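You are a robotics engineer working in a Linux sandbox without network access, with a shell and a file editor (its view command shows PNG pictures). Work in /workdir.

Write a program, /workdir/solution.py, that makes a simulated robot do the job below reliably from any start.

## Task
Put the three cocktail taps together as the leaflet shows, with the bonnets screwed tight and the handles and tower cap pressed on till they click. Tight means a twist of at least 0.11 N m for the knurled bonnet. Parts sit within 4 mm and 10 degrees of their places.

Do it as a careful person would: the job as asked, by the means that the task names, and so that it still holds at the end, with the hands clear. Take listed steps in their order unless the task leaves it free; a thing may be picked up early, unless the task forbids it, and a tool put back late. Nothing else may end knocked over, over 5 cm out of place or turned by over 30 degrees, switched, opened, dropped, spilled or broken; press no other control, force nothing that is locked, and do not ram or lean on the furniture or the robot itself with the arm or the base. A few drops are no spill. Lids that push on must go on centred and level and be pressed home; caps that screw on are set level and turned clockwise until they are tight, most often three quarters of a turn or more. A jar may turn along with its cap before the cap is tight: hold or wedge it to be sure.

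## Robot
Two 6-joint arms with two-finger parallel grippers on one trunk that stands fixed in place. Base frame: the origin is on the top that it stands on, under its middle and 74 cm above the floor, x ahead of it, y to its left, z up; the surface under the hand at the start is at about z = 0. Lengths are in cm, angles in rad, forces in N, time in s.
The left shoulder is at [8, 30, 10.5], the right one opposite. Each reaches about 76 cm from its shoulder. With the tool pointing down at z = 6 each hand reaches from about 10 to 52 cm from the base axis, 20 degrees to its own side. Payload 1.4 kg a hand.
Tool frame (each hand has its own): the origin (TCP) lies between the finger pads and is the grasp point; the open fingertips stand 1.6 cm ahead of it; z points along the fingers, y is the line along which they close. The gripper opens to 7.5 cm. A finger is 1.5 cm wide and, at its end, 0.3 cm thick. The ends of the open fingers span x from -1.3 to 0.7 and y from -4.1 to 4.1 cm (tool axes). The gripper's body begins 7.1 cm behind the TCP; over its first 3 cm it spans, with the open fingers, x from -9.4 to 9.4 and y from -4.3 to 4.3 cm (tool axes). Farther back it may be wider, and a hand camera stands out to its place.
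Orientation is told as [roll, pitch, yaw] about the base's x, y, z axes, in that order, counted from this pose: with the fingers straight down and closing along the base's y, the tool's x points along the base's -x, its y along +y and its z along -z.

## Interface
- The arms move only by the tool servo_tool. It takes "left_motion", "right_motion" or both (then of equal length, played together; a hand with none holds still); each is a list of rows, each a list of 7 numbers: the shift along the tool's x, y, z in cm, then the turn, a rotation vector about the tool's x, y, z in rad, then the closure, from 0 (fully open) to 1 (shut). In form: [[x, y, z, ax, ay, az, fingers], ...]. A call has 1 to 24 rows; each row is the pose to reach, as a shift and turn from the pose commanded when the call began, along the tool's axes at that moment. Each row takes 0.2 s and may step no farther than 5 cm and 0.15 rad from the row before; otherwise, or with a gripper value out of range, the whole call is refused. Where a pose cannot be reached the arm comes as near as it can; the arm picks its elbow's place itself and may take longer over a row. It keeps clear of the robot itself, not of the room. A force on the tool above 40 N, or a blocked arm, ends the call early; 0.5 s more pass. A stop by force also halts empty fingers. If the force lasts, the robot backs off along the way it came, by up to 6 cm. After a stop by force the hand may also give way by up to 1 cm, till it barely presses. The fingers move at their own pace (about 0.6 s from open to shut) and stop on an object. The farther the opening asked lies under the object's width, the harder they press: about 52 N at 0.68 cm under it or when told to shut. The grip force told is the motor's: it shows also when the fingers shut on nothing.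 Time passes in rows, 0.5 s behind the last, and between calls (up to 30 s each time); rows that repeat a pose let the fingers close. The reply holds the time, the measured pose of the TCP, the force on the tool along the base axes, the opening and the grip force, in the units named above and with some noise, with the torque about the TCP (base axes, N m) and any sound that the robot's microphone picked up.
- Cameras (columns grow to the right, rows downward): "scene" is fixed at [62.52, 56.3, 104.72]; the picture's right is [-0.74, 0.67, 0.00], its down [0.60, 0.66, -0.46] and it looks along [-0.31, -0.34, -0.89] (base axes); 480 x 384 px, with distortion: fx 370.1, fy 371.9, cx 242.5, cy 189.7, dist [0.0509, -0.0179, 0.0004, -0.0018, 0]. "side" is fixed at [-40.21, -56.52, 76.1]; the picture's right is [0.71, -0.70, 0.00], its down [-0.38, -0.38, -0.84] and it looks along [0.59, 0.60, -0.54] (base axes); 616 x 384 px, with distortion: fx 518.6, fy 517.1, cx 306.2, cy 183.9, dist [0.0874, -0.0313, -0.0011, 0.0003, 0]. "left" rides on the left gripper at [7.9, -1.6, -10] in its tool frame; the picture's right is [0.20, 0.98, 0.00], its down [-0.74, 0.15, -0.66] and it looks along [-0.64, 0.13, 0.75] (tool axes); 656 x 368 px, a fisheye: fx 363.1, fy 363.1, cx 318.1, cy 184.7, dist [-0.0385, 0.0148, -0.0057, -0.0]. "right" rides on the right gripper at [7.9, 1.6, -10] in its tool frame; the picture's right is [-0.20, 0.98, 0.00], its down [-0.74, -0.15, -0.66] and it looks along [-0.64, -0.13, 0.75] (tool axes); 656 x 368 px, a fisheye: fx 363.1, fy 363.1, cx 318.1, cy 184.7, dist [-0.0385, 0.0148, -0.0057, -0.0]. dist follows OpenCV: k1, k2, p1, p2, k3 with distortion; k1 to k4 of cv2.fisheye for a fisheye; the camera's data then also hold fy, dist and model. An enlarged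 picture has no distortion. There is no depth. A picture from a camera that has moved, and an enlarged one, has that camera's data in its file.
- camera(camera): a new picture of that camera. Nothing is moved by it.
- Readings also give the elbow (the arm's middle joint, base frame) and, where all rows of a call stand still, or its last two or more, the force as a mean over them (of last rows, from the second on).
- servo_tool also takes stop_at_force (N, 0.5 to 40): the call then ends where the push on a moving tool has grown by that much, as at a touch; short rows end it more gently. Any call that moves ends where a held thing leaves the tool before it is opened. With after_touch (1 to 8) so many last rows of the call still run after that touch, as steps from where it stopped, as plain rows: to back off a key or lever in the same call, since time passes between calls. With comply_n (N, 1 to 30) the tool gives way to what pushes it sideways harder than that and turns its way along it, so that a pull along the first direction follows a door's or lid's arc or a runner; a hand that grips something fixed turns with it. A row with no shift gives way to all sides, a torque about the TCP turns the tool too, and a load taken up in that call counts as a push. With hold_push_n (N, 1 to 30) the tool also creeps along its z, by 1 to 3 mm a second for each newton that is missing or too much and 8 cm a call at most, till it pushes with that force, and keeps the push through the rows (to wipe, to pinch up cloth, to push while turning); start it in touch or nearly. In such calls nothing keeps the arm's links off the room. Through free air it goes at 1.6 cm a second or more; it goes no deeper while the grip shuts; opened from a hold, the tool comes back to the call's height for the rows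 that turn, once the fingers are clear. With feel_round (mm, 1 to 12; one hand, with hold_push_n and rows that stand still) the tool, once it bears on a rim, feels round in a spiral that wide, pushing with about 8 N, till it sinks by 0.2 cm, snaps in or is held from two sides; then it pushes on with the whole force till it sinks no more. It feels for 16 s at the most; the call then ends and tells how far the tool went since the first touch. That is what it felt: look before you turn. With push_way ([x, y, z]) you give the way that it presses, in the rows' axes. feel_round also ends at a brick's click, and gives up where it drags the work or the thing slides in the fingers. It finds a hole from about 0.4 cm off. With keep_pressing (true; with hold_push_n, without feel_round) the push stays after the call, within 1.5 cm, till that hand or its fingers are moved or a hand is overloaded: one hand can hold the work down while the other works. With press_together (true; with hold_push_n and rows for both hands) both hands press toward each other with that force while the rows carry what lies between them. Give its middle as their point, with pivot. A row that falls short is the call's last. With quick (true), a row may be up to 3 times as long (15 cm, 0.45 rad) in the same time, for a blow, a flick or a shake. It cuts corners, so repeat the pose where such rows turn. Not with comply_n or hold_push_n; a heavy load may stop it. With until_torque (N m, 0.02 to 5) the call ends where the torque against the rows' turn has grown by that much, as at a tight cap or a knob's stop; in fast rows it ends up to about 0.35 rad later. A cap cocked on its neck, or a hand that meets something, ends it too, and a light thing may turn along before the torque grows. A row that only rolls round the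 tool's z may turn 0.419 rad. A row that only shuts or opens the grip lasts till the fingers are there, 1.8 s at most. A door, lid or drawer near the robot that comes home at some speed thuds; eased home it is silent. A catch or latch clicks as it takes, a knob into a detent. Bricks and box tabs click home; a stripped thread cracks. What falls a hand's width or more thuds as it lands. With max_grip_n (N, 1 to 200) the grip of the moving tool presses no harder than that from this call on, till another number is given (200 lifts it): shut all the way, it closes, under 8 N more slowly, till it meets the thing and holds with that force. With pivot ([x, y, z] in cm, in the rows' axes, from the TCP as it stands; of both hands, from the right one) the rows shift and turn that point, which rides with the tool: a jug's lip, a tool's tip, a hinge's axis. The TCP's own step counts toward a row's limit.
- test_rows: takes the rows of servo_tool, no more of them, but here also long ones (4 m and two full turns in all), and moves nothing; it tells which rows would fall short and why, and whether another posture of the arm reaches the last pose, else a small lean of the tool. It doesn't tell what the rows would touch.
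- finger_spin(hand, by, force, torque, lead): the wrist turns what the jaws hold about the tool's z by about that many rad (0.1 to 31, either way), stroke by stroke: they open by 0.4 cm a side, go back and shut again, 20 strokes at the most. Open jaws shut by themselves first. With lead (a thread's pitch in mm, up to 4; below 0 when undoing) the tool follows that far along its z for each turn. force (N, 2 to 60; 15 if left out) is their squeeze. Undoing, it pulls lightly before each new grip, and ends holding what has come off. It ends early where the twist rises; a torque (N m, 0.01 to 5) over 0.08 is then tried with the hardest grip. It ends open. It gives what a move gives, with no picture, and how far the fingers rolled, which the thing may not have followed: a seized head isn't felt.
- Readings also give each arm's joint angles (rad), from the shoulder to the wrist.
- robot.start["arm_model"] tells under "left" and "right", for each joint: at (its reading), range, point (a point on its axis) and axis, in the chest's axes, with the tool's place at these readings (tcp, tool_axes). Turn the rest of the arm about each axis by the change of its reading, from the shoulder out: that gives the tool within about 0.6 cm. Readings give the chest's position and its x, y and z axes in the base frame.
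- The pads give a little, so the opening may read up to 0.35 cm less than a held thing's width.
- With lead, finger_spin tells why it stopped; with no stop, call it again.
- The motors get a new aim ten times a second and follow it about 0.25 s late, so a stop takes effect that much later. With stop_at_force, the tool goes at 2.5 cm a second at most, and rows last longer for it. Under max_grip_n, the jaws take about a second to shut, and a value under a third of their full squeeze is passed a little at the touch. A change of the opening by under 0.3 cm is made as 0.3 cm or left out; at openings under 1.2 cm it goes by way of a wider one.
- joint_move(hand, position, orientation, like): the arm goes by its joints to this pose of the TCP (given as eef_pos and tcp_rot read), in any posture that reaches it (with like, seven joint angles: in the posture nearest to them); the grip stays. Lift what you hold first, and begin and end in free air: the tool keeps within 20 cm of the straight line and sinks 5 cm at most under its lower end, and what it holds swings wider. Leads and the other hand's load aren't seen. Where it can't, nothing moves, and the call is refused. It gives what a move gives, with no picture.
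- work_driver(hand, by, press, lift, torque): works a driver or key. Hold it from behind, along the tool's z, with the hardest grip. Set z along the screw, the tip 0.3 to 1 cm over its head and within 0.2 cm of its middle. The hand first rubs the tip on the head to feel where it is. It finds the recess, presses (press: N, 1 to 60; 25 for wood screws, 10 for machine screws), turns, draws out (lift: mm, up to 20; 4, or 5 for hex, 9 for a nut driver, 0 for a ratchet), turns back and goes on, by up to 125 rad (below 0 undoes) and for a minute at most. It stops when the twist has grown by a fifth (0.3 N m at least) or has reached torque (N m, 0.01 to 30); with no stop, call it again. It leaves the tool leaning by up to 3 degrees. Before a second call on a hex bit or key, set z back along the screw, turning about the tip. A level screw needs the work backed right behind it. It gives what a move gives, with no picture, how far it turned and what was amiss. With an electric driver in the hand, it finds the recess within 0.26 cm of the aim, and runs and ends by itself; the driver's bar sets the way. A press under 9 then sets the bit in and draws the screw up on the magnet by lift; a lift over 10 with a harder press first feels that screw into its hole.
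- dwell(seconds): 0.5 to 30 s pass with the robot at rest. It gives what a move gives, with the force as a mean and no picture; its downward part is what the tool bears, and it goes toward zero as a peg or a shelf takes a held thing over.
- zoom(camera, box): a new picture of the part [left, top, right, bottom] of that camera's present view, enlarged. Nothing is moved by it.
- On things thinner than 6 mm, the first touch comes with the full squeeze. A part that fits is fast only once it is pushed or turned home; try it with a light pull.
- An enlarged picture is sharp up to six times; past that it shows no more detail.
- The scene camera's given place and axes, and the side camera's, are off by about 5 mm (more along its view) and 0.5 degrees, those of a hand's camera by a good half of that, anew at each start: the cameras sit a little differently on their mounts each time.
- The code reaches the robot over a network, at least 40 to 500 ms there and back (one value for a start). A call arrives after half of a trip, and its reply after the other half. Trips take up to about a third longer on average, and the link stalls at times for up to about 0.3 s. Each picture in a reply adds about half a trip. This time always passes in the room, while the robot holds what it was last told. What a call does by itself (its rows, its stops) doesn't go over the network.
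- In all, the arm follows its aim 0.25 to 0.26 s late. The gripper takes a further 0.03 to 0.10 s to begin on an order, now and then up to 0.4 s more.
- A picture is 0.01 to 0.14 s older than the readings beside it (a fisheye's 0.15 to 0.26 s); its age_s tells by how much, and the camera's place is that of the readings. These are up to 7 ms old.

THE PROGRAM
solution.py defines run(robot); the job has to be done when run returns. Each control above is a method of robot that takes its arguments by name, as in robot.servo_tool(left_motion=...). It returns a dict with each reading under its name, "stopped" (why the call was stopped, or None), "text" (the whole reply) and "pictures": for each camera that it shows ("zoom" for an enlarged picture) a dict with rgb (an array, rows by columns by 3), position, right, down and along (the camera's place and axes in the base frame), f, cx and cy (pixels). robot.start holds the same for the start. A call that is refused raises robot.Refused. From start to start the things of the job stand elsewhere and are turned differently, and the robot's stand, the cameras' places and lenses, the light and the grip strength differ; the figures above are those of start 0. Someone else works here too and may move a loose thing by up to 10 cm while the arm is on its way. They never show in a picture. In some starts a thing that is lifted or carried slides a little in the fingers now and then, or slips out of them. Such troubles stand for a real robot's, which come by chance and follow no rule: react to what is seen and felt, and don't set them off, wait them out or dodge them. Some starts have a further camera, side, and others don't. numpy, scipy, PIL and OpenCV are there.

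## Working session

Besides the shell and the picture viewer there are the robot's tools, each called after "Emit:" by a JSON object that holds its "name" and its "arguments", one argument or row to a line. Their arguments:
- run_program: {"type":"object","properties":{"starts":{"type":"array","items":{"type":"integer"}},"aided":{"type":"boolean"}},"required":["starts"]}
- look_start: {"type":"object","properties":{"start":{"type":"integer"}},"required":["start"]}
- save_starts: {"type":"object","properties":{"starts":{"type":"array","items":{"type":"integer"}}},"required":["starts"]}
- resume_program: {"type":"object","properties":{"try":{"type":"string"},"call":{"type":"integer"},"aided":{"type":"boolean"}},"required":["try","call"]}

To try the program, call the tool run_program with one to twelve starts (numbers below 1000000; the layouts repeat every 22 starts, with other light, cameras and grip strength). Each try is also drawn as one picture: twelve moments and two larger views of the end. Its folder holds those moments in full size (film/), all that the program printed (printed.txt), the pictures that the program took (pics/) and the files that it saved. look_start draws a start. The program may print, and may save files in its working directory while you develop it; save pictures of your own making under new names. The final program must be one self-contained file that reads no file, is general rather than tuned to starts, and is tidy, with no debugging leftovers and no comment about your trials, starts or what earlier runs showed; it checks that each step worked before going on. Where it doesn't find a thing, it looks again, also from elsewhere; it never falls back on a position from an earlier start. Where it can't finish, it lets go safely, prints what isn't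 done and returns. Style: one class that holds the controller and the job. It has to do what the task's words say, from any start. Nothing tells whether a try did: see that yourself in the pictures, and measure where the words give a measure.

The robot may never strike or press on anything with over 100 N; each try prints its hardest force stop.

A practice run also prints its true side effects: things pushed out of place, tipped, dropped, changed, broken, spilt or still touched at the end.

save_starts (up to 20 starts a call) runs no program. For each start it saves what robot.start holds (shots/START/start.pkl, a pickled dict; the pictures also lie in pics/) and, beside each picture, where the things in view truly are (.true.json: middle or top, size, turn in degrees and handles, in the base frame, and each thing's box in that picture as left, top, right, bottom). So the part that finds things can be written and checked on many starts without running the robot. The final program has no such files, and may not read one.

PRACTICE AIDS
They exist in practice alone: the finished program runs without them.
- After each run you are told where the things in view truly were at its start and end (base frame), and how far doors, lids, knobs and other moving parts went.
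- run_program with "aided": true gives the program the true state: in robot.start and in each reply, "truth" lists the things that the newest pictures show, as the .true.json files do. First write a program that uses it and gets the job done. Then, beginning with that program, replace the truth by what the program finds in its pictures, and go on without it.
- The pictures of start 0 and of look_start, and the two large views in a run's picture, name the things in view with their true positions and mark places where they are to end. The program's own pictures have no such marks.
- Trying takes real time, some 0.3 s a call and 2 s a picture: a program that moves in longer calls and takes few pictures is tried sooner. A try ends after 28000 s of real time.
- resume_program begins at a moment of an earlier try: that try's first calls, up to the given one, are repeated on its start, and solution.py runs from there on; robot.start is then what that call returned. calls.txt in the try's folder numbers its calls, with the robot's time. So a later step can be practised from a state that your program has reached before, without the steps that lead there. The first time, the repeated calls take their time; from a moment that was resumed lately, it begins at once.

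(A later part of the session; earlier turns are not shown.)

Emit:
{"name": "run_program", "arguments": {
  "starts": [45,46,48,50,51,52,53,54,55,56,57,58],
  "aided": true
}}

```text
start 45: the program ran to its end; ended at 95 s after 44 calls; force stops 0; side effects: none; picture: runs/035_start45/film.png
truly, at the start (base frame, cm): drip tray middle [25.0, 42.5, 1.1], turned -92.0 degrees; drip grate middle [43.2, 40.5, 1.6], turned -103.0 degrees; negroni badge middle [37.9, -17.5, 4.7], turned -88.0 degrees; valve lever middle [32.5, -10.7, 2.8], turned -88.0 degrees; nylon bush middle [13.6, 2.5, 0.5], turned -62.0 degrees; spritz badge middle [38.2, -24.5, 4.7], turned -88.0 degrees; valve lever middle [32.8, -17.7, 2.8], turned -88.0 degrees; nylon bush middle [21.4, -7.7, 0.5], turned -73.0 degrees; mojito badge middle [37.7, -10.5, 4.7], turned -88.0 degrees; valve lever middle [33.0, -24.7, 2.8], turned -88.0 degrees; nylon bush middle [25.6, -16.0, 0.5], turned -88.0 degrees; tower cap middle [49.5, 19.2, 1.5], turned -125.0 degrees; knurled bonnet middle [16.0, -5.1, 1.1], turned -55.0 degrees; tap handle middle [42.9, -10.4, 5.5], turned -88.0 degrees; knurled bonnet middle [15.4, -21.6, 1.1], turned -109.0 degrees; tap handle middle [43.1, -17.4, 5.5], turned -88.0 degrees
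truly, at the end (base frame, cm): drip tray middle [25.0, 42.5, 1.1], turned -92.0 degrees; drip grate middle [43.2, 40.5, 1.6], turned -103.0 degrees; negroni badge middle [37.9, -17.5, 4.7], turned -88.0 degrees; valve lever middle [32.5, -10.7, 2.8], turned -88.0 degrees; nylon bush middle [13.6, 2.5, 0.5], turned -62.0 degrees; spritz badge middle [38.2, -24.5, 4.7], turned -88.0 degrees; valve lever middle [32.8, -17.7, 2.8], turned -88.0 degrees; nylon bush middle [21.4, -7.7, 0.5], turned -73.0 degrees; mojito badge middle [37.7, -10.5, 4.7], turned -88.0 degrees; valve lever middle [33.0, -24.7, 2.8], turned -88.0 degrees; nylon bush middle [25.6, -16.0, 0.5], turned -88.0 degrees; tower cap middle [49.5, 19.2, 1.5], turned -125.0 degrees; knurled bonnet middle [16.0, -5.1, 1.1], turned -55.0 degrees; tap handle middle [42.9, -10.4, 5.5], turned -88.0 degrees; knurled bonnet middle [15.4, -21.6, 1.1], turned -109.0 degrees; tap handle middle [43.1, -17.4, 5.5], turned -88.0 degrees
bonnet [ 2.5 -3.8] 13.5
calls 44 real 223

start 46: the program ran to its end; ended at 98 s after 45 calls; force stops 0; side effects: none; picture: runs/035_start46/film.png
truly, at the start (base frame, cm): drip tray middle [21.2, 13.6, 1.1], turned -124.0 degrees; drip grate middle [38.3, 21.1, 1.6], turned -93.0 degrees; negroni badge middle [44.9, -36.9, 4.7], turned -90.0 degrees; valve lever middle [39.7, -29.9, 2.8], turned -90.0 degrees; nylon bush middle [25.0, -28.4, 0.5], turned -82.0 degrees; spritz badge middle [44.8, -43.9, 4.7], turned -90.0 degrees; valve lever middle [39.7, -36.9, 2.8], turned -90.0 degrees; nylon bush middle [18.2, -28.8, 0.5], turned -85.0 degrees; mojito badge middle [44.9, -29.9, 4.7], turned -90.0 degrees; valve lever middle [39.6, -43.9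, 2.8], turned -90.0 degrees; nylon bush middle [34.0, -49.8, 0.5], turned -83.0 degrees; tower cap middle [48.3, 13.6, 1.5], turned -68.0 degrees; knurled bonnet middle [29.6, -27.4, 1.1], turned -70.0 degrees; tap handle middle [50.1, -29.9, 5.5], turned -90.0 degrees; knurled bonnet middle [16.2, -41.3, 1.1], turned -92.0 degrees; tap handle middle [50.1, -36.9, 5.5], turned -90.0 degrees
truly, at the end (base frame, cm): drip tray middle [21.2, 13.6, 1.1], turned -124.0 degrees; drip grate middle [38.3, 21.1, 1.6], turned -93.0 degrees; negroni badge middle [44.9, -36.9, 4.7], turned -90.0 degrees; valve lever middle [39.7, -29.9, 2.8], turned -90.0 degrees; nylon bush middle [25.0, -28.4, 0.5], turned -82.0 degrees; spritz badge middle [44.8, -43.9, 4.7], turned -90.0 degrees; valve lever middle [39.7, -36.9, 2.8], turned -90.0 degrees; nylon bush middle [18.2, -28.8, 0.5], turned -85.0 degrees; mojito badge middle [44.9, -29.9, 4.7], turned -90.0 degrees; valve lever middle [39.6, -43.9, 2.8], turned -90.0 degrees; nylon bush middle [34.0, -49.8, 0.5], turned -83.0 degrees; tower cap middle [48.3, 13.6, 1.5], turned -68.0 degrees; knurled bonnet middle [29.6, -27.4, 1.1], turned -70.0 degrees; tap handle middle [50.1, -29.9, 5.5], turned -90.0 degrees; knurled bonnet middle [16.2, -41.3, 1.1], turned -92.0 degrees; tap handle middle [50.1, -36.9, 5.5], turned -90.0 degrees
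bonnet [ 28.9 -38.4] 11.0
calls 45 real 230

start 48: the program ran to its end; ended at 87 s after 45 calls; force stops 0; side effects: none; picture: runs/035_start48/film.png
truly, at the start (base frame, cm): drip tray middle [23.4, 39.0, 1.1], turned -94.0 degrees; drip grate middle [38.4, 44.4, 1.6], turned -82.0 degrees; negroni badge middle [39.2, -20.4, 4.7], turned -93.0 degrees; valve lever middle [34.4, -13.1, 2.8], turned -93.0 degrees; nylon bush middle [25.0, -6.1, 0.5], turned -103.0 degrees; spritz badge middle [38.8, -27.4, 4.7], turned -93.0 degrees; valve lever middle [34.0, -20.1, 2.8], turned -93.0 degrees; nylon bush middle [26.0, -19.4, 0.5], turned -118.0 degrees; mojito badge middle [39.6, -13.4, 4.7], turned -93.0 degrees; valve lever middle [33.6, -27.1, 2.8], turned -93.0 degrees; nylon bush middle [25.6, -29.6, 0.5], turned -116.0 degrees; tower cap middle [48.9, 32.9, 1.5], turned -88.0 degrees; knurled bonnet middle [10.8, -2.1, 1.1], turned -101.0 degrees; tap handle middle [44.8, -13.7, 5.5], turned -93.0 degrees; knurled bonnet middle [20.5, -12.1, 1.1], turned -110.0 degrees; tap handle middle [44.4, -20.7, 5.5], turned -93.0 degrees
truly, at the end (base frame, cm): drip tray middle [23.4, 39.0, 1.1], turned -94.0 degrees; drip grate middle [38.4, 44.4, 1.6], turned -82.0 degrees; negroni badge middle [39.2, -20.4, 4.7], turned -93.0 degrees; valve lever middle [34.4, -13.1, 2.8], turned -93.0 degrees; nylon bush middle [25.0, -6.1, 0.5], turned -103.0 degrees; spritz badge middle [38.8, -27.4, 4.7], turned -93.0 degrees; valve lever middle [34.0, -20.1, 2.8], turned -93.0 degrees; nylon bush middle [26.0, -19.4, 0.5], turned -118.0 degrees; mojito badge middle [39.6, -13.4, 4.7], turned -93.0 degrees; nylon bush middle [25.6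, -29.6, 0.5], turned -116.0 degrees; tower cap middle [48.9, 32.9, 1.5], turned -88.0 degrees; knurled bonnet middle [10.8, -2.1, 1.1], turned -101.0 degrees; tap handle middle [44.8, -13.7, 5.5], turned -93.0 degrees; knurled bonnet middle [20.5, -12.1, 1.1], turned -110.0 degrees; tap handle middle [44.4, -20.7, 5.5], turned -93.0 degrees; knurled bonnet middle [18.7, -21.9, 1.1], turned -60.0 degrees
grate [38.2 45.9] 1.5
tray [23.2 40.3] 1.3
cap [48.9 34.2] 1.3
bush [ 25.9 -18.1] 1.3
bonnet [ 18.6 -20.5] 8.6
bush [ 25.5 -28.2] 1.4
bush [24.7 -5.1] 1.1
bonnet [10.4 -0.9] 1.2
bonnet [ 20.1 -11.1] 1.1
calls 45 real 223

start 50: the program ran to its end; ended at 168 s after 66 calls; force stops 0; side effects: none; picture: runs/035_start50/film.png
truly, at the start (base frame, cm): drip tray middle [22.4, 43.2, 1.1], turned -107.0 degrees; drip grate middle [37.2, 42.0, 1.6], turned -97.0 degrees; negroni badge middle [40.6, -21.6, 4.7], turned -99.0 degrees; valve lever middle [36.5, -13.9, 2.8], turned -99.0 degrees; nylon bush middle [29.1, -11.8, 0.5], turned -92.0 degrees; spritz badge middle [39.5, -28.5, 4.7], turned -99.0 degrees; valve lever middle [35.4, -20.8, 2.8], turned -99.0 degrees; nylon bush middle [12.0, -11.4, 0.5], turned -74.0 degrees; mojito badge middle [41.7, -14.7, 4.7], turned -99.0 degrees; valve lever middle [34.4, -27.7, 2.8], turned -99.0 degrees; nylon bush middle [24.8, -26.9, 0.5], turned -80.0 degrees; tower cap middle [48.1, 35.6, 1.5], turned -78.0 degrees; knurled bonnet middle [15.3, -6.5, 1.1], turned -101.0 degrees; tap handle middle [46.8, -15.5, 5.5], turned -99.0 degrees; knurled bonnet middle [17.1, -24.2, 1.1], turned -96.0 degrees; tap handle middle [45.7, -22.4, 5.5], turned -99.0 degrees
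truly, at the end (base frame, cm): drip tray middle [22.4, 43.2, 1.1], turned -107.0 degrees; drip grate middle [37.2, 42.0, 1.6], turned -97.0 degrees; negroni badge middle [40.6, -21.6, 4.7], turned -99.0 degrees; valve lever middle [36.5, -13.9, 2.8], turned -99.0 degrees; nylon bush middle [29.1, -11.8, 0.5], turned -92.0 degrees; spritz badge middle [39.5, -28.5, 4.7], turned -99.0 degrees; valve lever middle [35.4, -20.8, 2.8], turned -99.0 degrees; nylon bush middle [12.0, -11.4, 0.5], turned -74.0 degrees; mojito badge middle [41.7, -14.7, 4.7], turned -99.0 degrees; valve lever middle [34.4, -27.7, 2.8], turned -99.0 degrees; nylon bush middle [24.8, -26.9, 0.5], turned -80.0 degrees; tower cap middle [48.1, 35.6, 1.5], turned -78.0 degrees; knurled bonnet middle [15.3, -6.5, 1.1], turned -101.0 degrees; tap handle middle [46.8, -15.5, 5.5], turned -99.0 degrees; knurled bonnet middle [17.1, -24.2, 1.1], turned -96.0 degrees; tap handle middle [45.7, -22.4, 5.5], turned -99.0 degrees
bonnet [ 23.6 -21.9] 6.9
calls 66 real 322

start 51: the program ran to its end; ended at 118 s after 51 calls; force stops 0; side effects: none; picture: runs/035_start51/film.png
truly, at the start (base frame, cm): drip tray middle [26.6, 44.8, 1.1], turned -91.0 degrees; drip grate middle [37.6, 39.5, 1.6], turned -92.0 degrees; negroni badge middle [39.0, -18.0, 4.7], turned -69.0 degrees; valve lever middle [31.6, -13.3, 2.8], turned -69.0 degrees; nylon bush middle [14.9, 3.8, 0.5], turned -65.0 degrees; spritz badge middle [41.5, -24.5, 4.7], turned -69.0 degrees; valve lever middle [34.1, -19.8, 2.8], turned -69.0 degrees; nylon bush middle [14.1, -4.9, 0.5], turned -67.0 degrees; mojito badge middle [36.5, -11.5, 4.7], turned -69.0 degrees; valve lever middle [36.6, -26.4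, 2.8], turned -69.0 degrees; nylon bush middle [18.6, -30.1, 0.5], turned -94.0 degrees; tower cap middle [47.0, 30.5, 1.5], turned -90.0 degrees; knurled bonnet middle [16.8, -13.5, 1.1], turned -125.0 degrees; tap handle middle [41.3, -9.6, 5.5], turned -69.0 degrees; knurled bonnet middle [24.1, -21.7, 1.1], turned -87.0 degrees; tap handle middle [43.8, -16.1, 5.5], turned -69.0 degrees
truly, at the end (base frame, cm): drip tray middle [26.6, 44.8, 1.1], turned -91.0 degrees; drip grate middle [37.6, 39.5, 1.6], turned -92.0 degrees; negroni badge middle [39.0, -18.0, 4.7], turned -69.0 degrees; valve lever middle [31.6, -13.3, 2.8], turned -69.0 degrees; nylon bush middle [14.9, 3.8, 0.5], turned -65.0 degrees; spritz badge middle [41.5, -24.5, 4.7], turned -69.0 degrees; valve lever middle [34.1, -19.8, 2.8], turned -69.0 degrees; nylon bush middle [14.1, -4.9, 0.5], turned -67.0 degrees; mojito badge middle [36.5, -11.5, 4.7], turned -69.0 degrees; valve lever middle [36.6, -26.4, 2.8], turned -69.0 degrees; nylon bush middle [18.6, -30.1, 0.5], turned -94.0 degrees; tower cap middle [47.0, 30.5, 1.5], turned -90.0 degrees; knurled bonnet middle [16.8, -13.5, 1.1], turned -125.0 degrees; tap handle middle [41.3, -9.6, 5.5], turned -69.0 degrees; knurled bonnet middle [24.1, -21.7, 1.1], turned -87.0 degrees; tap handle middle [43.8, -16.1, 5.5], turned -69.0 degrees
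bonnet [ 10.7 -19.7] 8.8
calls 51 real 243

start 52: the program ran to its end; ended at 100 s after 58 calls; force stops 0; side effects: none; picture: runs/035_start52/film.png
truly, at the start (base frame, cm): drip tray middle [21.4, 38.6, 1.1], turned -85.0 degrees; drip grate middle [34.0, 43.0, 1.6], turned -82.0 degrees; negroni badge middle [41.2, -22.6, 4.7], turned -58.0 degrees; valve lever middle [33.1, -19.4, 2.8], turned -58.0 degrees; nylon bush middle [13.0, -0.4, 0.5], turned -91.0 degrees; spritz badge middle [44.9, -28.6, 4.7], turned -58.0 degrees; valve lever middle [36.8, -25.4, 2.8], turned -58.0 degrees; nylon bush middle [13.7, -11.8, 0.5], turned -123.0 degrees; mojito badge middle [37.5, -16.7, 4.7], turned -58.0 degrees; valve lever middle [40.5, -31.3, 2.8], turned -58.0 degrees; nylon bush middle [17.2, -22.4, 0.5], turned -84.0 degrees; tower cap middle [47.2, 32.4, 1.5], turned -87.0 degrees; knurled bonnet middle [16.4, -6.3, 1.1], turned -103.0 degrees; tap handle middle [41.9, -14.0, 5.5], turned -58.0 degrees; knurled bonnet middle [19.1, -15.1, 1.1], turned -104.0 degrees; tap handle middle [45.6, -19.9, 5.5], turned -58.0 degrees
truly, at the end (base frame, cm): drip tray middle [21.4, 38.6, 1.1], turned -85.0 degrees; drip grate middle [34.0, 43.0, 1.6], turned -82.0 degrees; negroni badge middle [41.2, -22.6, 4.7], turned -58.0 degrees; valve lever middle [33.1, -19.4, 2.8], turned -58.0 degrees; nylon bush middle [13.0, -0.4, 0.5], turned -91.0 degrees; spritz badge middle [44.9, -28.6, 4.7], turned -58.0 degrees; valve lever middle [36.8, -25.4, 2.8], turned -58.0 degrees; nylon bush middle [13.7, -11.8, 0.5], turned -123.0 degrees; mojito badge middle [37.5, -16.7, 4.7], turned -58.0 degrees; valve lever middle [40.5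, -31.3, 2.8], turned -58.0 degrees; nylon bush middle [17.2, -22.4, 0.5], turned -84.0 degrees; tower cap middle [47.2, 32.4, 1.5], turned -87.0 degrees; knurled bonnet middle [16.4, -6.3, 1.1], turned -103.0 degrees; tap handle middle [41.9, -14.0, 5.5], turned -58.0 degrees; knurled bonnet middle [19.1, -15.1, 1.1], turned -104.0 degrees; tap handle middle [45.6, -19.9, 5.5], turned -58.0 degrees
tray [21.8 37.5] 1.1
bonnet [ 24.9 -35. ] 20.7
calls 58 real 232

start 53: the program ran to its end; ended at 95 s after 49 calls; force stops 0; side effects: none; picture: runs/035_start53/film.png
truly, at the start (base frame, cm): drip tray middle [79.0, 12.0, 1.1], turned -178.0 degrees; drip grate middle [78.4, -2.8, 1.6], turned -163.0 degrees; negroni badge middle [24.2, -18.6, 4.7], turned 164.0 degrees; valve lever middle [32.3, -15.6, 2.8], turned 164.0 degrees; nylon bush middle [45.8, 19.6, 0.5], turned 176.0 degrees; spritz badge middle [17.4, -16.7, 4.7], turned 164.0 degrees; valve lever middle [25.6, -13.6, 2.8], turned 164.0 degrees; nylon bush middle [19.5, 6.8, 0.5], turned -147.0 degrees; mojito badge middle [30.9, -20.6, 4.7], turned 164.0 degrees; valve lever middle [18.9, -11.7, 2.8], turned 164.0 degrees; nylon bush middle [26.5, -1.7, 0.5], turned -144.0 degrees; tower cap middle [70.6, -17.1, 1.5], turned 176.0 degrees; knurled bonnet middle [21.7, -1.9, 1.1], turned -154.0 degrees; tap handle middle [29.4, -25.6, 5.5], turned 164.0 degrees; knurled bonnet middle [23.0, 15.6, 1.1], turned -168.0 degrees; tap handle middle [22.7, -23.6, 5.5], turned 164.0 degrees
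truly, at the end (base frame, cm): drip tray middle [79.0, 12.0, 1.1], turned -178.0 degrees; drip grate middle [78.4, -2.8, 1.6], turned -163.0 degrees; negroni badge middle [24.2, -18.6, 4.7], turned 164.0 degrees; valve lever middle [32.3, -15.6, 2.8], turned 164.0 degrees; nylon bush middle [45.8, 19.6, 0.5], turned 176.0 degrees; spritz badge middle [17.4, -16.7, 4.7], turned 164.0 degrees; valve lever middle [25.6, -13.6, 2.8], turned 164.0 degrees; nylon bush middle [19.5, 6.8, 0.5], turned -147.0 degrees; mojito badge middle [30.9, -20.6, 4.7], turned 164.0 degrees; valve lever middle [18.9, -11.7, 2.8], turned 164.0 degrees; nylon bush middle [26.5, -1.7, 0.5], turned -144.0 degrees; tower cap middle [70.6, -17.1, 1.5], turned 176.0 degrees; knurled bonnet middle [21.7, -1.9, 1.1], turned -154.0 degrees; tap handle middle [29.4, -25.6, 5.5], turned 164.0 degrees; knurled bonnet middle [23.0, 15.6, 1.1], turned -168.0 degrees; tap handle middle [22.7, -23.6, 5.5], turned 164.0 degrees
grate [79.9 -2.1] 1.7
tray [80.5 12.8] 1.7
cap [ 71.8 -16.2] 1.5
bush [27.6 -0.9] 1.4
bonnet [22.8 -1.1] 1.3
bush [47.1 20.5] 1.6
bush [20.6  7.7] 1.4
bonnet [12.8 18.4] 10.6
bonnet [24.1 16.5] 1.4
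calls 49 real 232

start 54: the program ran to its end; ended at 119 s after 59 calls; force stops 0; side effects: none; picture: runs/035_start54/film.png
truly, at the start (base frame, cm): drip tray middle [19.7, 12.4, 1.1], turned -113.0 degrees; drip grate middle [37.7, 22.4, 1.6], turned -84.0 degrees; negroni badge middle [41.5, -36.2, 4.7], turned -88.0 degrees; valve lever middle [36.0, -29.4, 2.8], turned -88.0 degrees; nylon bush middle [21.6, -30.7, 0.5], turned -109.0 degrees; spritz badge middle [41.8, -43.2, 4.7], turned -88.0 degrees; valve lever middle [36.3, -36.4, 2.8], turned -88.0 degrees; nylon bush middle [19.9, -38.7, 0.5], turned -65.0 degrees; mojito badge middle [41.2, -29.2, 4.7], turned -88.0 degrees; valve lever middle [36.6, -43.4, 2.8], turned -88.0 degrees; nylon bush middle [34.7, -50.6, 0.5], turned -72.0 degrees; tower cap middle [49.0, 13.7, 1.5], turned -92.0 degrees; knurled bonnet middle [13.2, -19.5, 1.1], turned -85.0 degrees; tap handle middle [46.4, -29.0, 5.5], turned -88.0 degrees; knurled bonnet middle [28.6, -37.2, 1.1], turned -114.0 degrees; tap handle middle [46.7, -36.0, 5.5], turned -88.0 degrees
truly, at the end (base frame, cm): drip tray middle [19.7, 12.4, 1.1], turned -113.0 degrees; drip grate middle [37.7, 22.4, 1.6], turned -84.0 degrees; negroni badge middle [41.5, -36.2, 4.7], turned -88.0 degrees; valve lever middle [36.0, -29.4, 2.8], turned -88.0 degrees; nylon bush middle [21.6, -30.7, 0.5], turned -109.0 degrees; spritz badge middle [41.8, -43.2, 4.7], turned -88.0 degrees; valve lever middle [36.3, -36.4, 2.8], turned -88.0 degrees; nylon bush middle [19.9, -38.7, 0.5], turned -65.0 degrees; mojito badge middle [41.2, -29.2, 4.7], turned -88.0 degrees; valve lever middle [36.6, -43.4, 2.8], turned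 -88.0 degrees; nylon bush middle [34.7, -50.6, 0.5], turned -72.0 degrees; tower cap middle [49.0, 13.7, 1.5], turned -92.0 degrees; knurled bonnet middle [13.2, -19.5, 1.1], turned -85.0 degrees; tap handle middle [46.4, -29.0, 5.5], turned -88.0 degrees; knurled bonnet middle [28.6, -37.2, 1.1], turned -114.0 degrees; tap handle middle [46.7, -36.0, 5.5], turned -88.0 degrees
grate [36.6 22.8] 1.2
tray [18.6 12.4] 1.1
bonnet [ 17.4 -47.1] 14.9
calls 59 real 255

start 55: the program ran to its end; ended at 113 s after 52 calls; force stops 0; side effects: none; picture: runs/035_start55/film.png
truly, at the start (base frame, cm): drip tray middle [24.8, 40.0, 1.1], turned -79.0 degrees; drip grate middle [37.9, 38.0, 1.6], turned -89.0 degrees; negroni badge middle [36.5, -20.6, 4.7], turned -100.0 degrees; valve lever middle [32.6, -12.8, 2.8], turned -100.0 degrees; nylon bush middle [12.0, 0.6, 0.5], turned -78.0 degrees; spritz badge middle [35.3, -27.5, 4.7], turned -100.0 degrees; valve lever middle [31.4, -19.7, 2.8], turned -100.0 degrees; nylon bush middle [20.2, -20.5, 0.5], turned -99.0 degrees; mojito badge middle [37.7, -13.7, 4.7], turned -100.0 degrees; valve lever middle [30.2, -26.6, 2.8], turned -100.0 degrees; nylon bush middle [14.5, -24.0, 0.5], turned -87.0 degrees; tower cap middle [47.7, 33.0, 1.5], turned -85.0 degrees; knurled bonnet middle [17.4, -9.6, 1.1], turned -74.0 degrees; tap handle middle [42.8, -14.5, 5.5], turned -100.0 degrees; knurled bonnet middle [10.3, -9.0, 1.1], turned -98.0 degrees; tap handle middle [41.6, -21.4, 5.5], turned -100.0 degrees
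truly, at the end (base frame, cm): drip tray middle [24.8, 40.0, 1.1], turned -79.0 degrees; drip grate middle [37.9, 38.0, 1.6], turned -89.0 degrees; negroni badge middle [36.5, -20.6, 4.7], turned -100.0 degrees; valve lever middle [32.6, -12.8, 2.8], turned -100.0 degrees; nylon bush middle [12.0, 0.6, 0.5], turned -78.0 degrees; spritz badge middle [35.3, -27.5, 4.7], turned -100.0 degrees; valve lever middle [31.4, -19.7, 2.8], turned -100.0 degrees; nylon bush middle [20.2, -20.5, 0.5], turned -99.0 degrees; mojito badge middle [37.7, -13.7, 4.7], turned -100.0 degrees; valve lever middle [30.2, -26.6, 2.8], turned -100.0 degrees; nylon bush middle [14.5, -24.0, 0.5], turned -87.0 degrees; tower cap middle [47.7, 33.0, 1.5], turned -85.0 degrees; knurled bonnet middle [17.4, -9.6, 1.1], turned -74.0 degrees; tap handle middle [42.8, -14.5, 5.5], turned -100.0 degrees; knurled bonnet middle [10.3, -9.0, 1.1], turned -98.0 degrees; tap handle middle [41.6, -21.4, 5.5], turned -100.0 degrees
grate [39.  38.7] 1.3
tray [25.9 40.2] 1.1
cap [48.8 33.2] 1.1
bonnet [ 15.2 -18.9] 9.6
calls 52 real 262

start 56: the program ran to its end; ended at 101 s after 55 calls; force stops 0; side effects: none; picture: runs/035_start56/film.png
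truly, at the start (base frame, cm): drip tray middle [23.4, 39.4, 1.1], turned -103.0 degrees; drip grate middle [38.3, 37.6, 1.6], turned -93.0 degrees; negroni badge middle [48.0, -17.8, 4.7], turned -107.0 degrees; valve lever middle [45.1, -9.6, 2.8], turned -107.0 degrees; nylon bush middle [23.1, -8.8, 0.5], turned -95.0 degrees; spritz badge middle [46.0, -24.5, 4.7], turned -107.0 degrees; valve lever middle [43.0, -16.3, 2.8], turned -107.0 degrees; nylon bush middle [29.6, -10.3, 0.5], turned -78.0 degrees; mojito badge middle [50.1, -11.1, 4.7], turned -107.0 degrees; valve lever middle [41.0, -23.0, 2.8], turned -107.0 degrees; nylon bush middle [23.5, -27.6, 0.5], turned -115.0 degrees; tower cap middle [47.3, 34.5, 1.5], turned -89.0 degrees; knurled bonnet middle [16.4, -5.3, 1.1], turned -83.0 degrees; tap handle middle [55.0, -12.7, 5.5], turned -107.0 degrees; knurled bonnet middle [15.5, -22.5, 1.1], turned -77.0 degrees; tap handle middle [53.0, -19.4, 5.5], turned -107.0 degrees
truly, at the end (base frame, cm): drip tray middle [23.4, 39.4, 1.1], turned -103.0 degrees; drip grate middle [38.3, 37.6, 1.6], turned -93.0 degrees; negroni badge middle [48.0, -17.8, 4.7], turned -107.0 degrees; valve lever middle [45.1, -9.6, 2.8], turned -107.0 degrees; nylon bush middle [23.1, -8.8, 0.5], turned -95.0 degrees; spritz badge middle [46.0, -24.5, 4.7], turned -107.0 degrees; valve lever middle [43.0, -16.3, 2.8], turned -107.0 degrees; nylon bush middle [29.6, -10.3, 0.5], turned -78.0 degrees; mojito badge middle [50.1, -11.1, 4.7], turned -107.0 degrees; valve lever middle [41.0, -23.0, 2.8], turned -107.0 degrees; nylon bush middle [23.5, -27.6, 0.5], turned -115.0 degrees; tower cap middle [47.3, 34.5, 1.5], turned -89.0 degrees; knurled bonnet middle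 [16.4, -5.3, 1.1], turned -83.0 degrees; tap handle middle [55.0, -12.7, 5.5], turned -107.0 degrees; knurled bonnet middle [15.5, -22.5, 1.1], turned -77.0 degrees; tap handle middle [53.0, -19.4, 5.5], turned -107.0 degrees
grate [38.5 36.5] 1.2
tray [22.1 38.7] 1.5
bonnet [ 33.1 -32.4] 20.1
calls 55 real 242

start 57: the program ran to its end; ended at 131 s after 68 calls; force stops 0; side effects: none; picture: runs/035_start57/film.png
truly, at the start (base frame, cm): drip tray middle [23.0, 32.5, 1.1], turned -103.0 degrees; drip grate middle [36.9, 29.2, 1.6], turned -93.0 degrees; negroni badge middle [45.3, -27.9, 4.7], turned -67.0 degrees; valve lever middle [37.7, -23.6, 2.8], turned -67.0 degrees; nylon bush middle [15.2, -13.1, 0.5], turned -80.0 degrees; spritz badge middle [48.0, -34.4, 4.7], turned -67.0 degrees; valve lever middle [40.5, -30.0, 2.8], turned -67.0 degrees; nylon bush middle [22.8, -31.3, 0.5], turned -107.0 degrees; mojito badge middle [42.5, -21.5, 4.7], turned -67.0 degrees; valve lever middle [43.3, -36.4, 2.8], turned -67.0 degrees; nylon bush middle [26.5, -37.2, 0.5], turned -66.0 degrees; tower cap middle [47.0, 20.5, 1.5], turned -90.0 degrees; knurled bonnet middle [10.5, -14.5, 1.1], turned -123.0 degrees; tap handle middle [47.3, -19.5, 5.5], turned -67.0 degrees; knurled bonnet middle [16.4, -30.7, 1.1], turned -56.0 degrees; tap handle middle [50.0, -25.9, 5.5], turned -67.0 degrees
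truly, at the end (base frame, cm): drip tray middle [23.0, 32.5, 1.1], turned -103.0 degrees; drip grate middle [36.9, 29.2, 1.6], turned -93.0 degrees; negroni badge middle [45.3, -27.9, 4.7], turned -67.0 degrees; valve lever middle [37.7, -23.6, 2.8], turned -67.0 degrees; nylon bush middle [15.2, -13.1, 0.5], turned -80.0 degrees; spritz badge middle [48.0, -34.4, 4.7], turned -67.0 degrees; valve lever middle [40.5, -30.0, 2.8], turned -67.0 degrees; nylon bush middle [22.8, -31.3, 0.5], turned -107.0 degrees; mojito badge middle [42.5, -21.5, 4.7], turned -67.0 degrees; valve lever middle [43.3, -36.4, 2.8], turned -67.0 degrees; nylon bush middle [26.5, -37.2, 0.5], turned -66.0 degrees; tower cap middle [47.0, 20.5, 1.5], turned -90.0 degrees; knurled bonnet middle [10.5, -14.5, 1.1], turned -123.0 degrees; tap handle middle [47.3, -19.5, 5.5], turned -67.0 degrees; knurled bonnet middle [16.4, -30.7, 1.1], turned -56.0 degrees; tap handle middle [50.0, -25.9, 5.5], turned -67.0 degrees
grate [38.1 29.4] 1.2
tray [24.3 33.2] 1.5
cap [48.  20.8] 1.0
bonnet [ 19.1 -38.5] 8.2
bush [ 16.2 -12.8] 1.0
bonnet [ 11.5 -14.2] 1.0
bonnet [ 15.9 -29.8] 1.0
calls 68 real 295

start 58: the program ran to its end; ended at 143 s after 64 calls; force stops 0; side effects: none; picture: runs/035_start58/film.png
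truly, at the start (base frame, cm): drip tray middle [23.4, 43.1, 1.1], turned -89.0 degrees; drip grate middle [37.2, 42.6, 1.6], turned -89.0 degrees; negroni badge middle [40.6, -17.9, 4.7], turned -106.0 degrees; valve lever middle [37.5, -9.7, 2.8], turned -106.0 degrees; nylon bush middle [13.3, 0.9, 0.5], turned -122.0 degrees; spritz badge middle [38.6, -24.6, 4.7], turned -106.0 degrees; valve lever middle [35.6, -16.4, 2.8], turned -106.0 degrees; nylon bush middle [25.3, -7.1, 0.5], turned -106.0 degrees; mojito badge middle [42.5, -11.1, 4.7], turned -106.0 degrees; valve lever middle [33.6, -23.1, 2.8], turned -106.0 degrees; nylon bush middle [17.8, -27.8, 0.5], turned -85.0 degrees; tower cap middle [47.5, 31.7, 1.5], turned -79.0 degrees; knurled bonnet middle [13.2, -4.5, 1.1], turned -103.0 degrees; tap handle middle [47.5, -12.6, 5.5], turned -106.0 degrees; knurled bonnet middle [16.4, -12.7, 1.1], turned -57.0 degrees; tap handle middle [45.6, -19.3, 5.5], turned -106.0 degrees
truly, at the end (base frame, cm): drip tray middle [23.4, 43.1, 1.1], turned -89.0 degrees; drip grate middle [37.2, 42.6, 1.6], turned -89.0 degrees; negroni badge middle [40.6, -17.9, 4.7], turned -106.0 degrees; valve lever middle [37.5, -9.7, 2.8], turned -106.0 degrees; nylon bush middle [13.3, 0.9, 0.5], turned -122.0 degrees; spritz badge middle [38.6, -24.6, 4.7], turned -106.0 degrees; valve lever middle [35.6, -16.4, 2.8], turned -106.0 degrees; nylon bush middle [25.3, -7.1, 0.5], turned -106.0 degrees; mojito badge middle [42.5, -11.1, 4.7], turned -106.0 degrees; valve lever middle [33.6, -23.1, 2.8], turned -106.0 degrees; nylon bush middle [17.8, -27.8, 0.5], turned -85.0 degrees; tower cap middle [47.5, 31.7, 1.5], turned -79.0 degrees; knurled bonnet middle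 [13.2, -4.5, 1.1], turned -103.0 degrees; tap handle middle [47.5, -12.6, 5.5], turned -106.0 degrees; knurled bonnet middle [16.4, -12.7, 1.1], turned -57.0 degrees; tap handle middle [45.6, -19.3, 5.5], turned -106.0 degrees
bonnet [4.8 5.7] 13.2
calls 64 real 264
```

```bash
cd /workdir; ls; wc -l src/*; cat params.json; cat build.py; cat x6.py; nproc; free -g
```

```text
build.py
chk1.py
dev.py
devrun.py
e1.py
ed.py
f1.py
f2.py
f3.py
f4.py
f5.py
g1.py
g2.py
h1.py
h2.py
insp.py
k1.py
k2.py
kin.py
lg.sh
lib0.py
mk.sh
old
p1.pkl
p1.py
p2.pkl
p2.py
p2open.pkl
p2true.pkl
p3.py
p4.py
params.json
pics
q1.py
refine.py
runs
shots
show.py
solution.py
sp.py
src
start0
study.py
study2.py
sv.py
sv_leaflet,rack_19.pkl
sv_tray,grate,cap,bonnet,bush_20.pkl
svs.py
t1.pkl
t1.py
t2.pkl
t2.py
t3.py
t3_3.pkl
t3_6.pkl
t4.py
t5.py
t6.py
t7.py
tile.py
tl.py
tower.py
towers.pkl
view
vis.py
x1.py
x2.py
x3.py
x4.py
x5.py
x6.py
x7.py
x8.py
  229 src/a_geom.py
  296 src/b_vision.py
  228 src/c_shapes.py
  263 src/d_motion.py
  130 src/e_look.py
  170 src/e_more.py
  431 src/f_work.py
  111 src/g_job.py
 1858 total
{"t0x": 0.5417, "t0z": 1.5317999999999998, "b0x": -0.633, "b0z": 1.4764, "a0x": 0.5823999999999999, "a0y": 0.2748, "a0z": 1.6021999999999998, "a1x": 0.5969, "a1y": 0.7706, "a1z": -1.1898, "a2x": 0.6053, "a2y": 2.0352, "a2z": -4.2201, "b1x": -1.2809, "b1y": -0.0145, "b1z": 0.6727000000000001, "b2x": -4.2947, "b2y": 0.1674, "b2z": -2.7293000000000003, "sp": 7.8, "fx": -10.027, "fz": 19.4, "fro": 0.999, "fri": 0.667, "sx": -4.795, "sz": 19.999, "sw": 0.685, "sl": 1.381, "hw": 0.272, "hl": 0.916, "colz": 19.965, "cr": 2.577, "cri": 2.218, "bx0": -6.561, "bx1": -3.041, "by": 10.753, "bz0": 14.701, "bz1": 18.513, "br": 0.414, "px0": -17.2755, "px1": 3.7035, "py": 13.5372, "pz": 0.372, "wx0":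 -4.7223, "wx1": 2.1508, "wy": 11.5453, "wz": 0.6, "wr": 0.48, "fr": 3.4433, "footz": 1.0556, "az": 16.4, "ar": 1.1, "seatx": -12.1, "seata": 4.68, "seatb": 12.1867, "seatz": 1.2237, "sp0x": -12.6455, "sp1x": -13.0275, "sp0r": 0.507, "sp1r": 0.4601, "dr": 2.478, "dt": 0.3093, "dz": 4.0188, "tabw": 0.88, "tabt": 0.2, "tabb": 0.8, "tabz": 0, "rx0": 7.5, "rx1": 7.5, "ry": 10.5, "rx2": 7.5, "rx3": 7.5, "ry2": 10.5, "holdz": 2.7, "traya": 4.5, "trayb": 12, "trayc": 4.249, "trayd": 11.7839, "trayz": 0.1389, "ga": 4.05, "gb": 11.5, "gh": 1.5, "gta": 1.18, "gtb": 0.52, "gtz": 3.17, "gty": 11.0, "c0r": 2.195, "c0z": 0.8469, "c1r": 2.665, "c1z": 1.9551, "c2r": 1.775, "c2z": 2.5909, "c3z": 2.9, "l0r": 0.55, "l1r": 0.6549, "l1z": 0.1, "l2z": 1.1886, "l2r": 0.4032, "l3z": 1.5549, "l4z": 4.4844, "l3r": 0.2769, "ur": 0.935, "uz": 0.96, "ur2": 0.896, "uz0": 1.0003, "uh": 0.492, "nr": 1.427, "nz": 1.7136, "nr2": 1.088, "nz0": 0.05, "nh": 0.46, "h0r": 0.8874, "h0z": 1.5321, "h1r": 0.7447, "h2r": 0.9976, "h2z": 3.8, "h3r": 1.1841, "h3z": 4.9236, "h4r": 1.176, "h4z": 7.394, "h5r": 0.8787, "pz0": 0, "pr": 0.2599, "uH": 1.0, "gs": 10.57, "gw": 0.28, "rima": 4.49, "rimb": 11.99, "trayl": 0.18, "h5z": 7.9689, "ur3": 0.935}import sys,re,json,glob
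par=json.load(open('/workdir/params.json'))
src=''.join(open(f).read() for f in sorted(glob.glob('/workdir/src/*.py')))
src=re.sub(r'\$(\w+)',lambda m:repr(round(float(par[m.group(1)]),2)),src)
for f in sys.argv[1:]: src+='\n'+open('/workdir/'+f).read()
open('/workdir/solution.py','w').write(src); compile(src,'solution.py','exec'); print(src.count('\n'),'lines')
def experiment(d):
    if not STATE: d.get_ready(); d.checkpoint('ready')
    for step in STEPS:
        step=[(k,g) for k,g in step if not any(t.done and t.kind==k and norm(t.pose[:3,3]-g[:3,3])<2 for t in d.things)]
        for kind,goal in (d.best_order(step) if len(step)>1 else step):
            d.say('STEP',kind,goal[:3,3]); d.mount(kind,goal); d.checkpoint('done '+kind)
2
               total        used        free      shared  buff/cache   available
Mem:               3           0           3           0           0           3
Swap:              0           0           0
```

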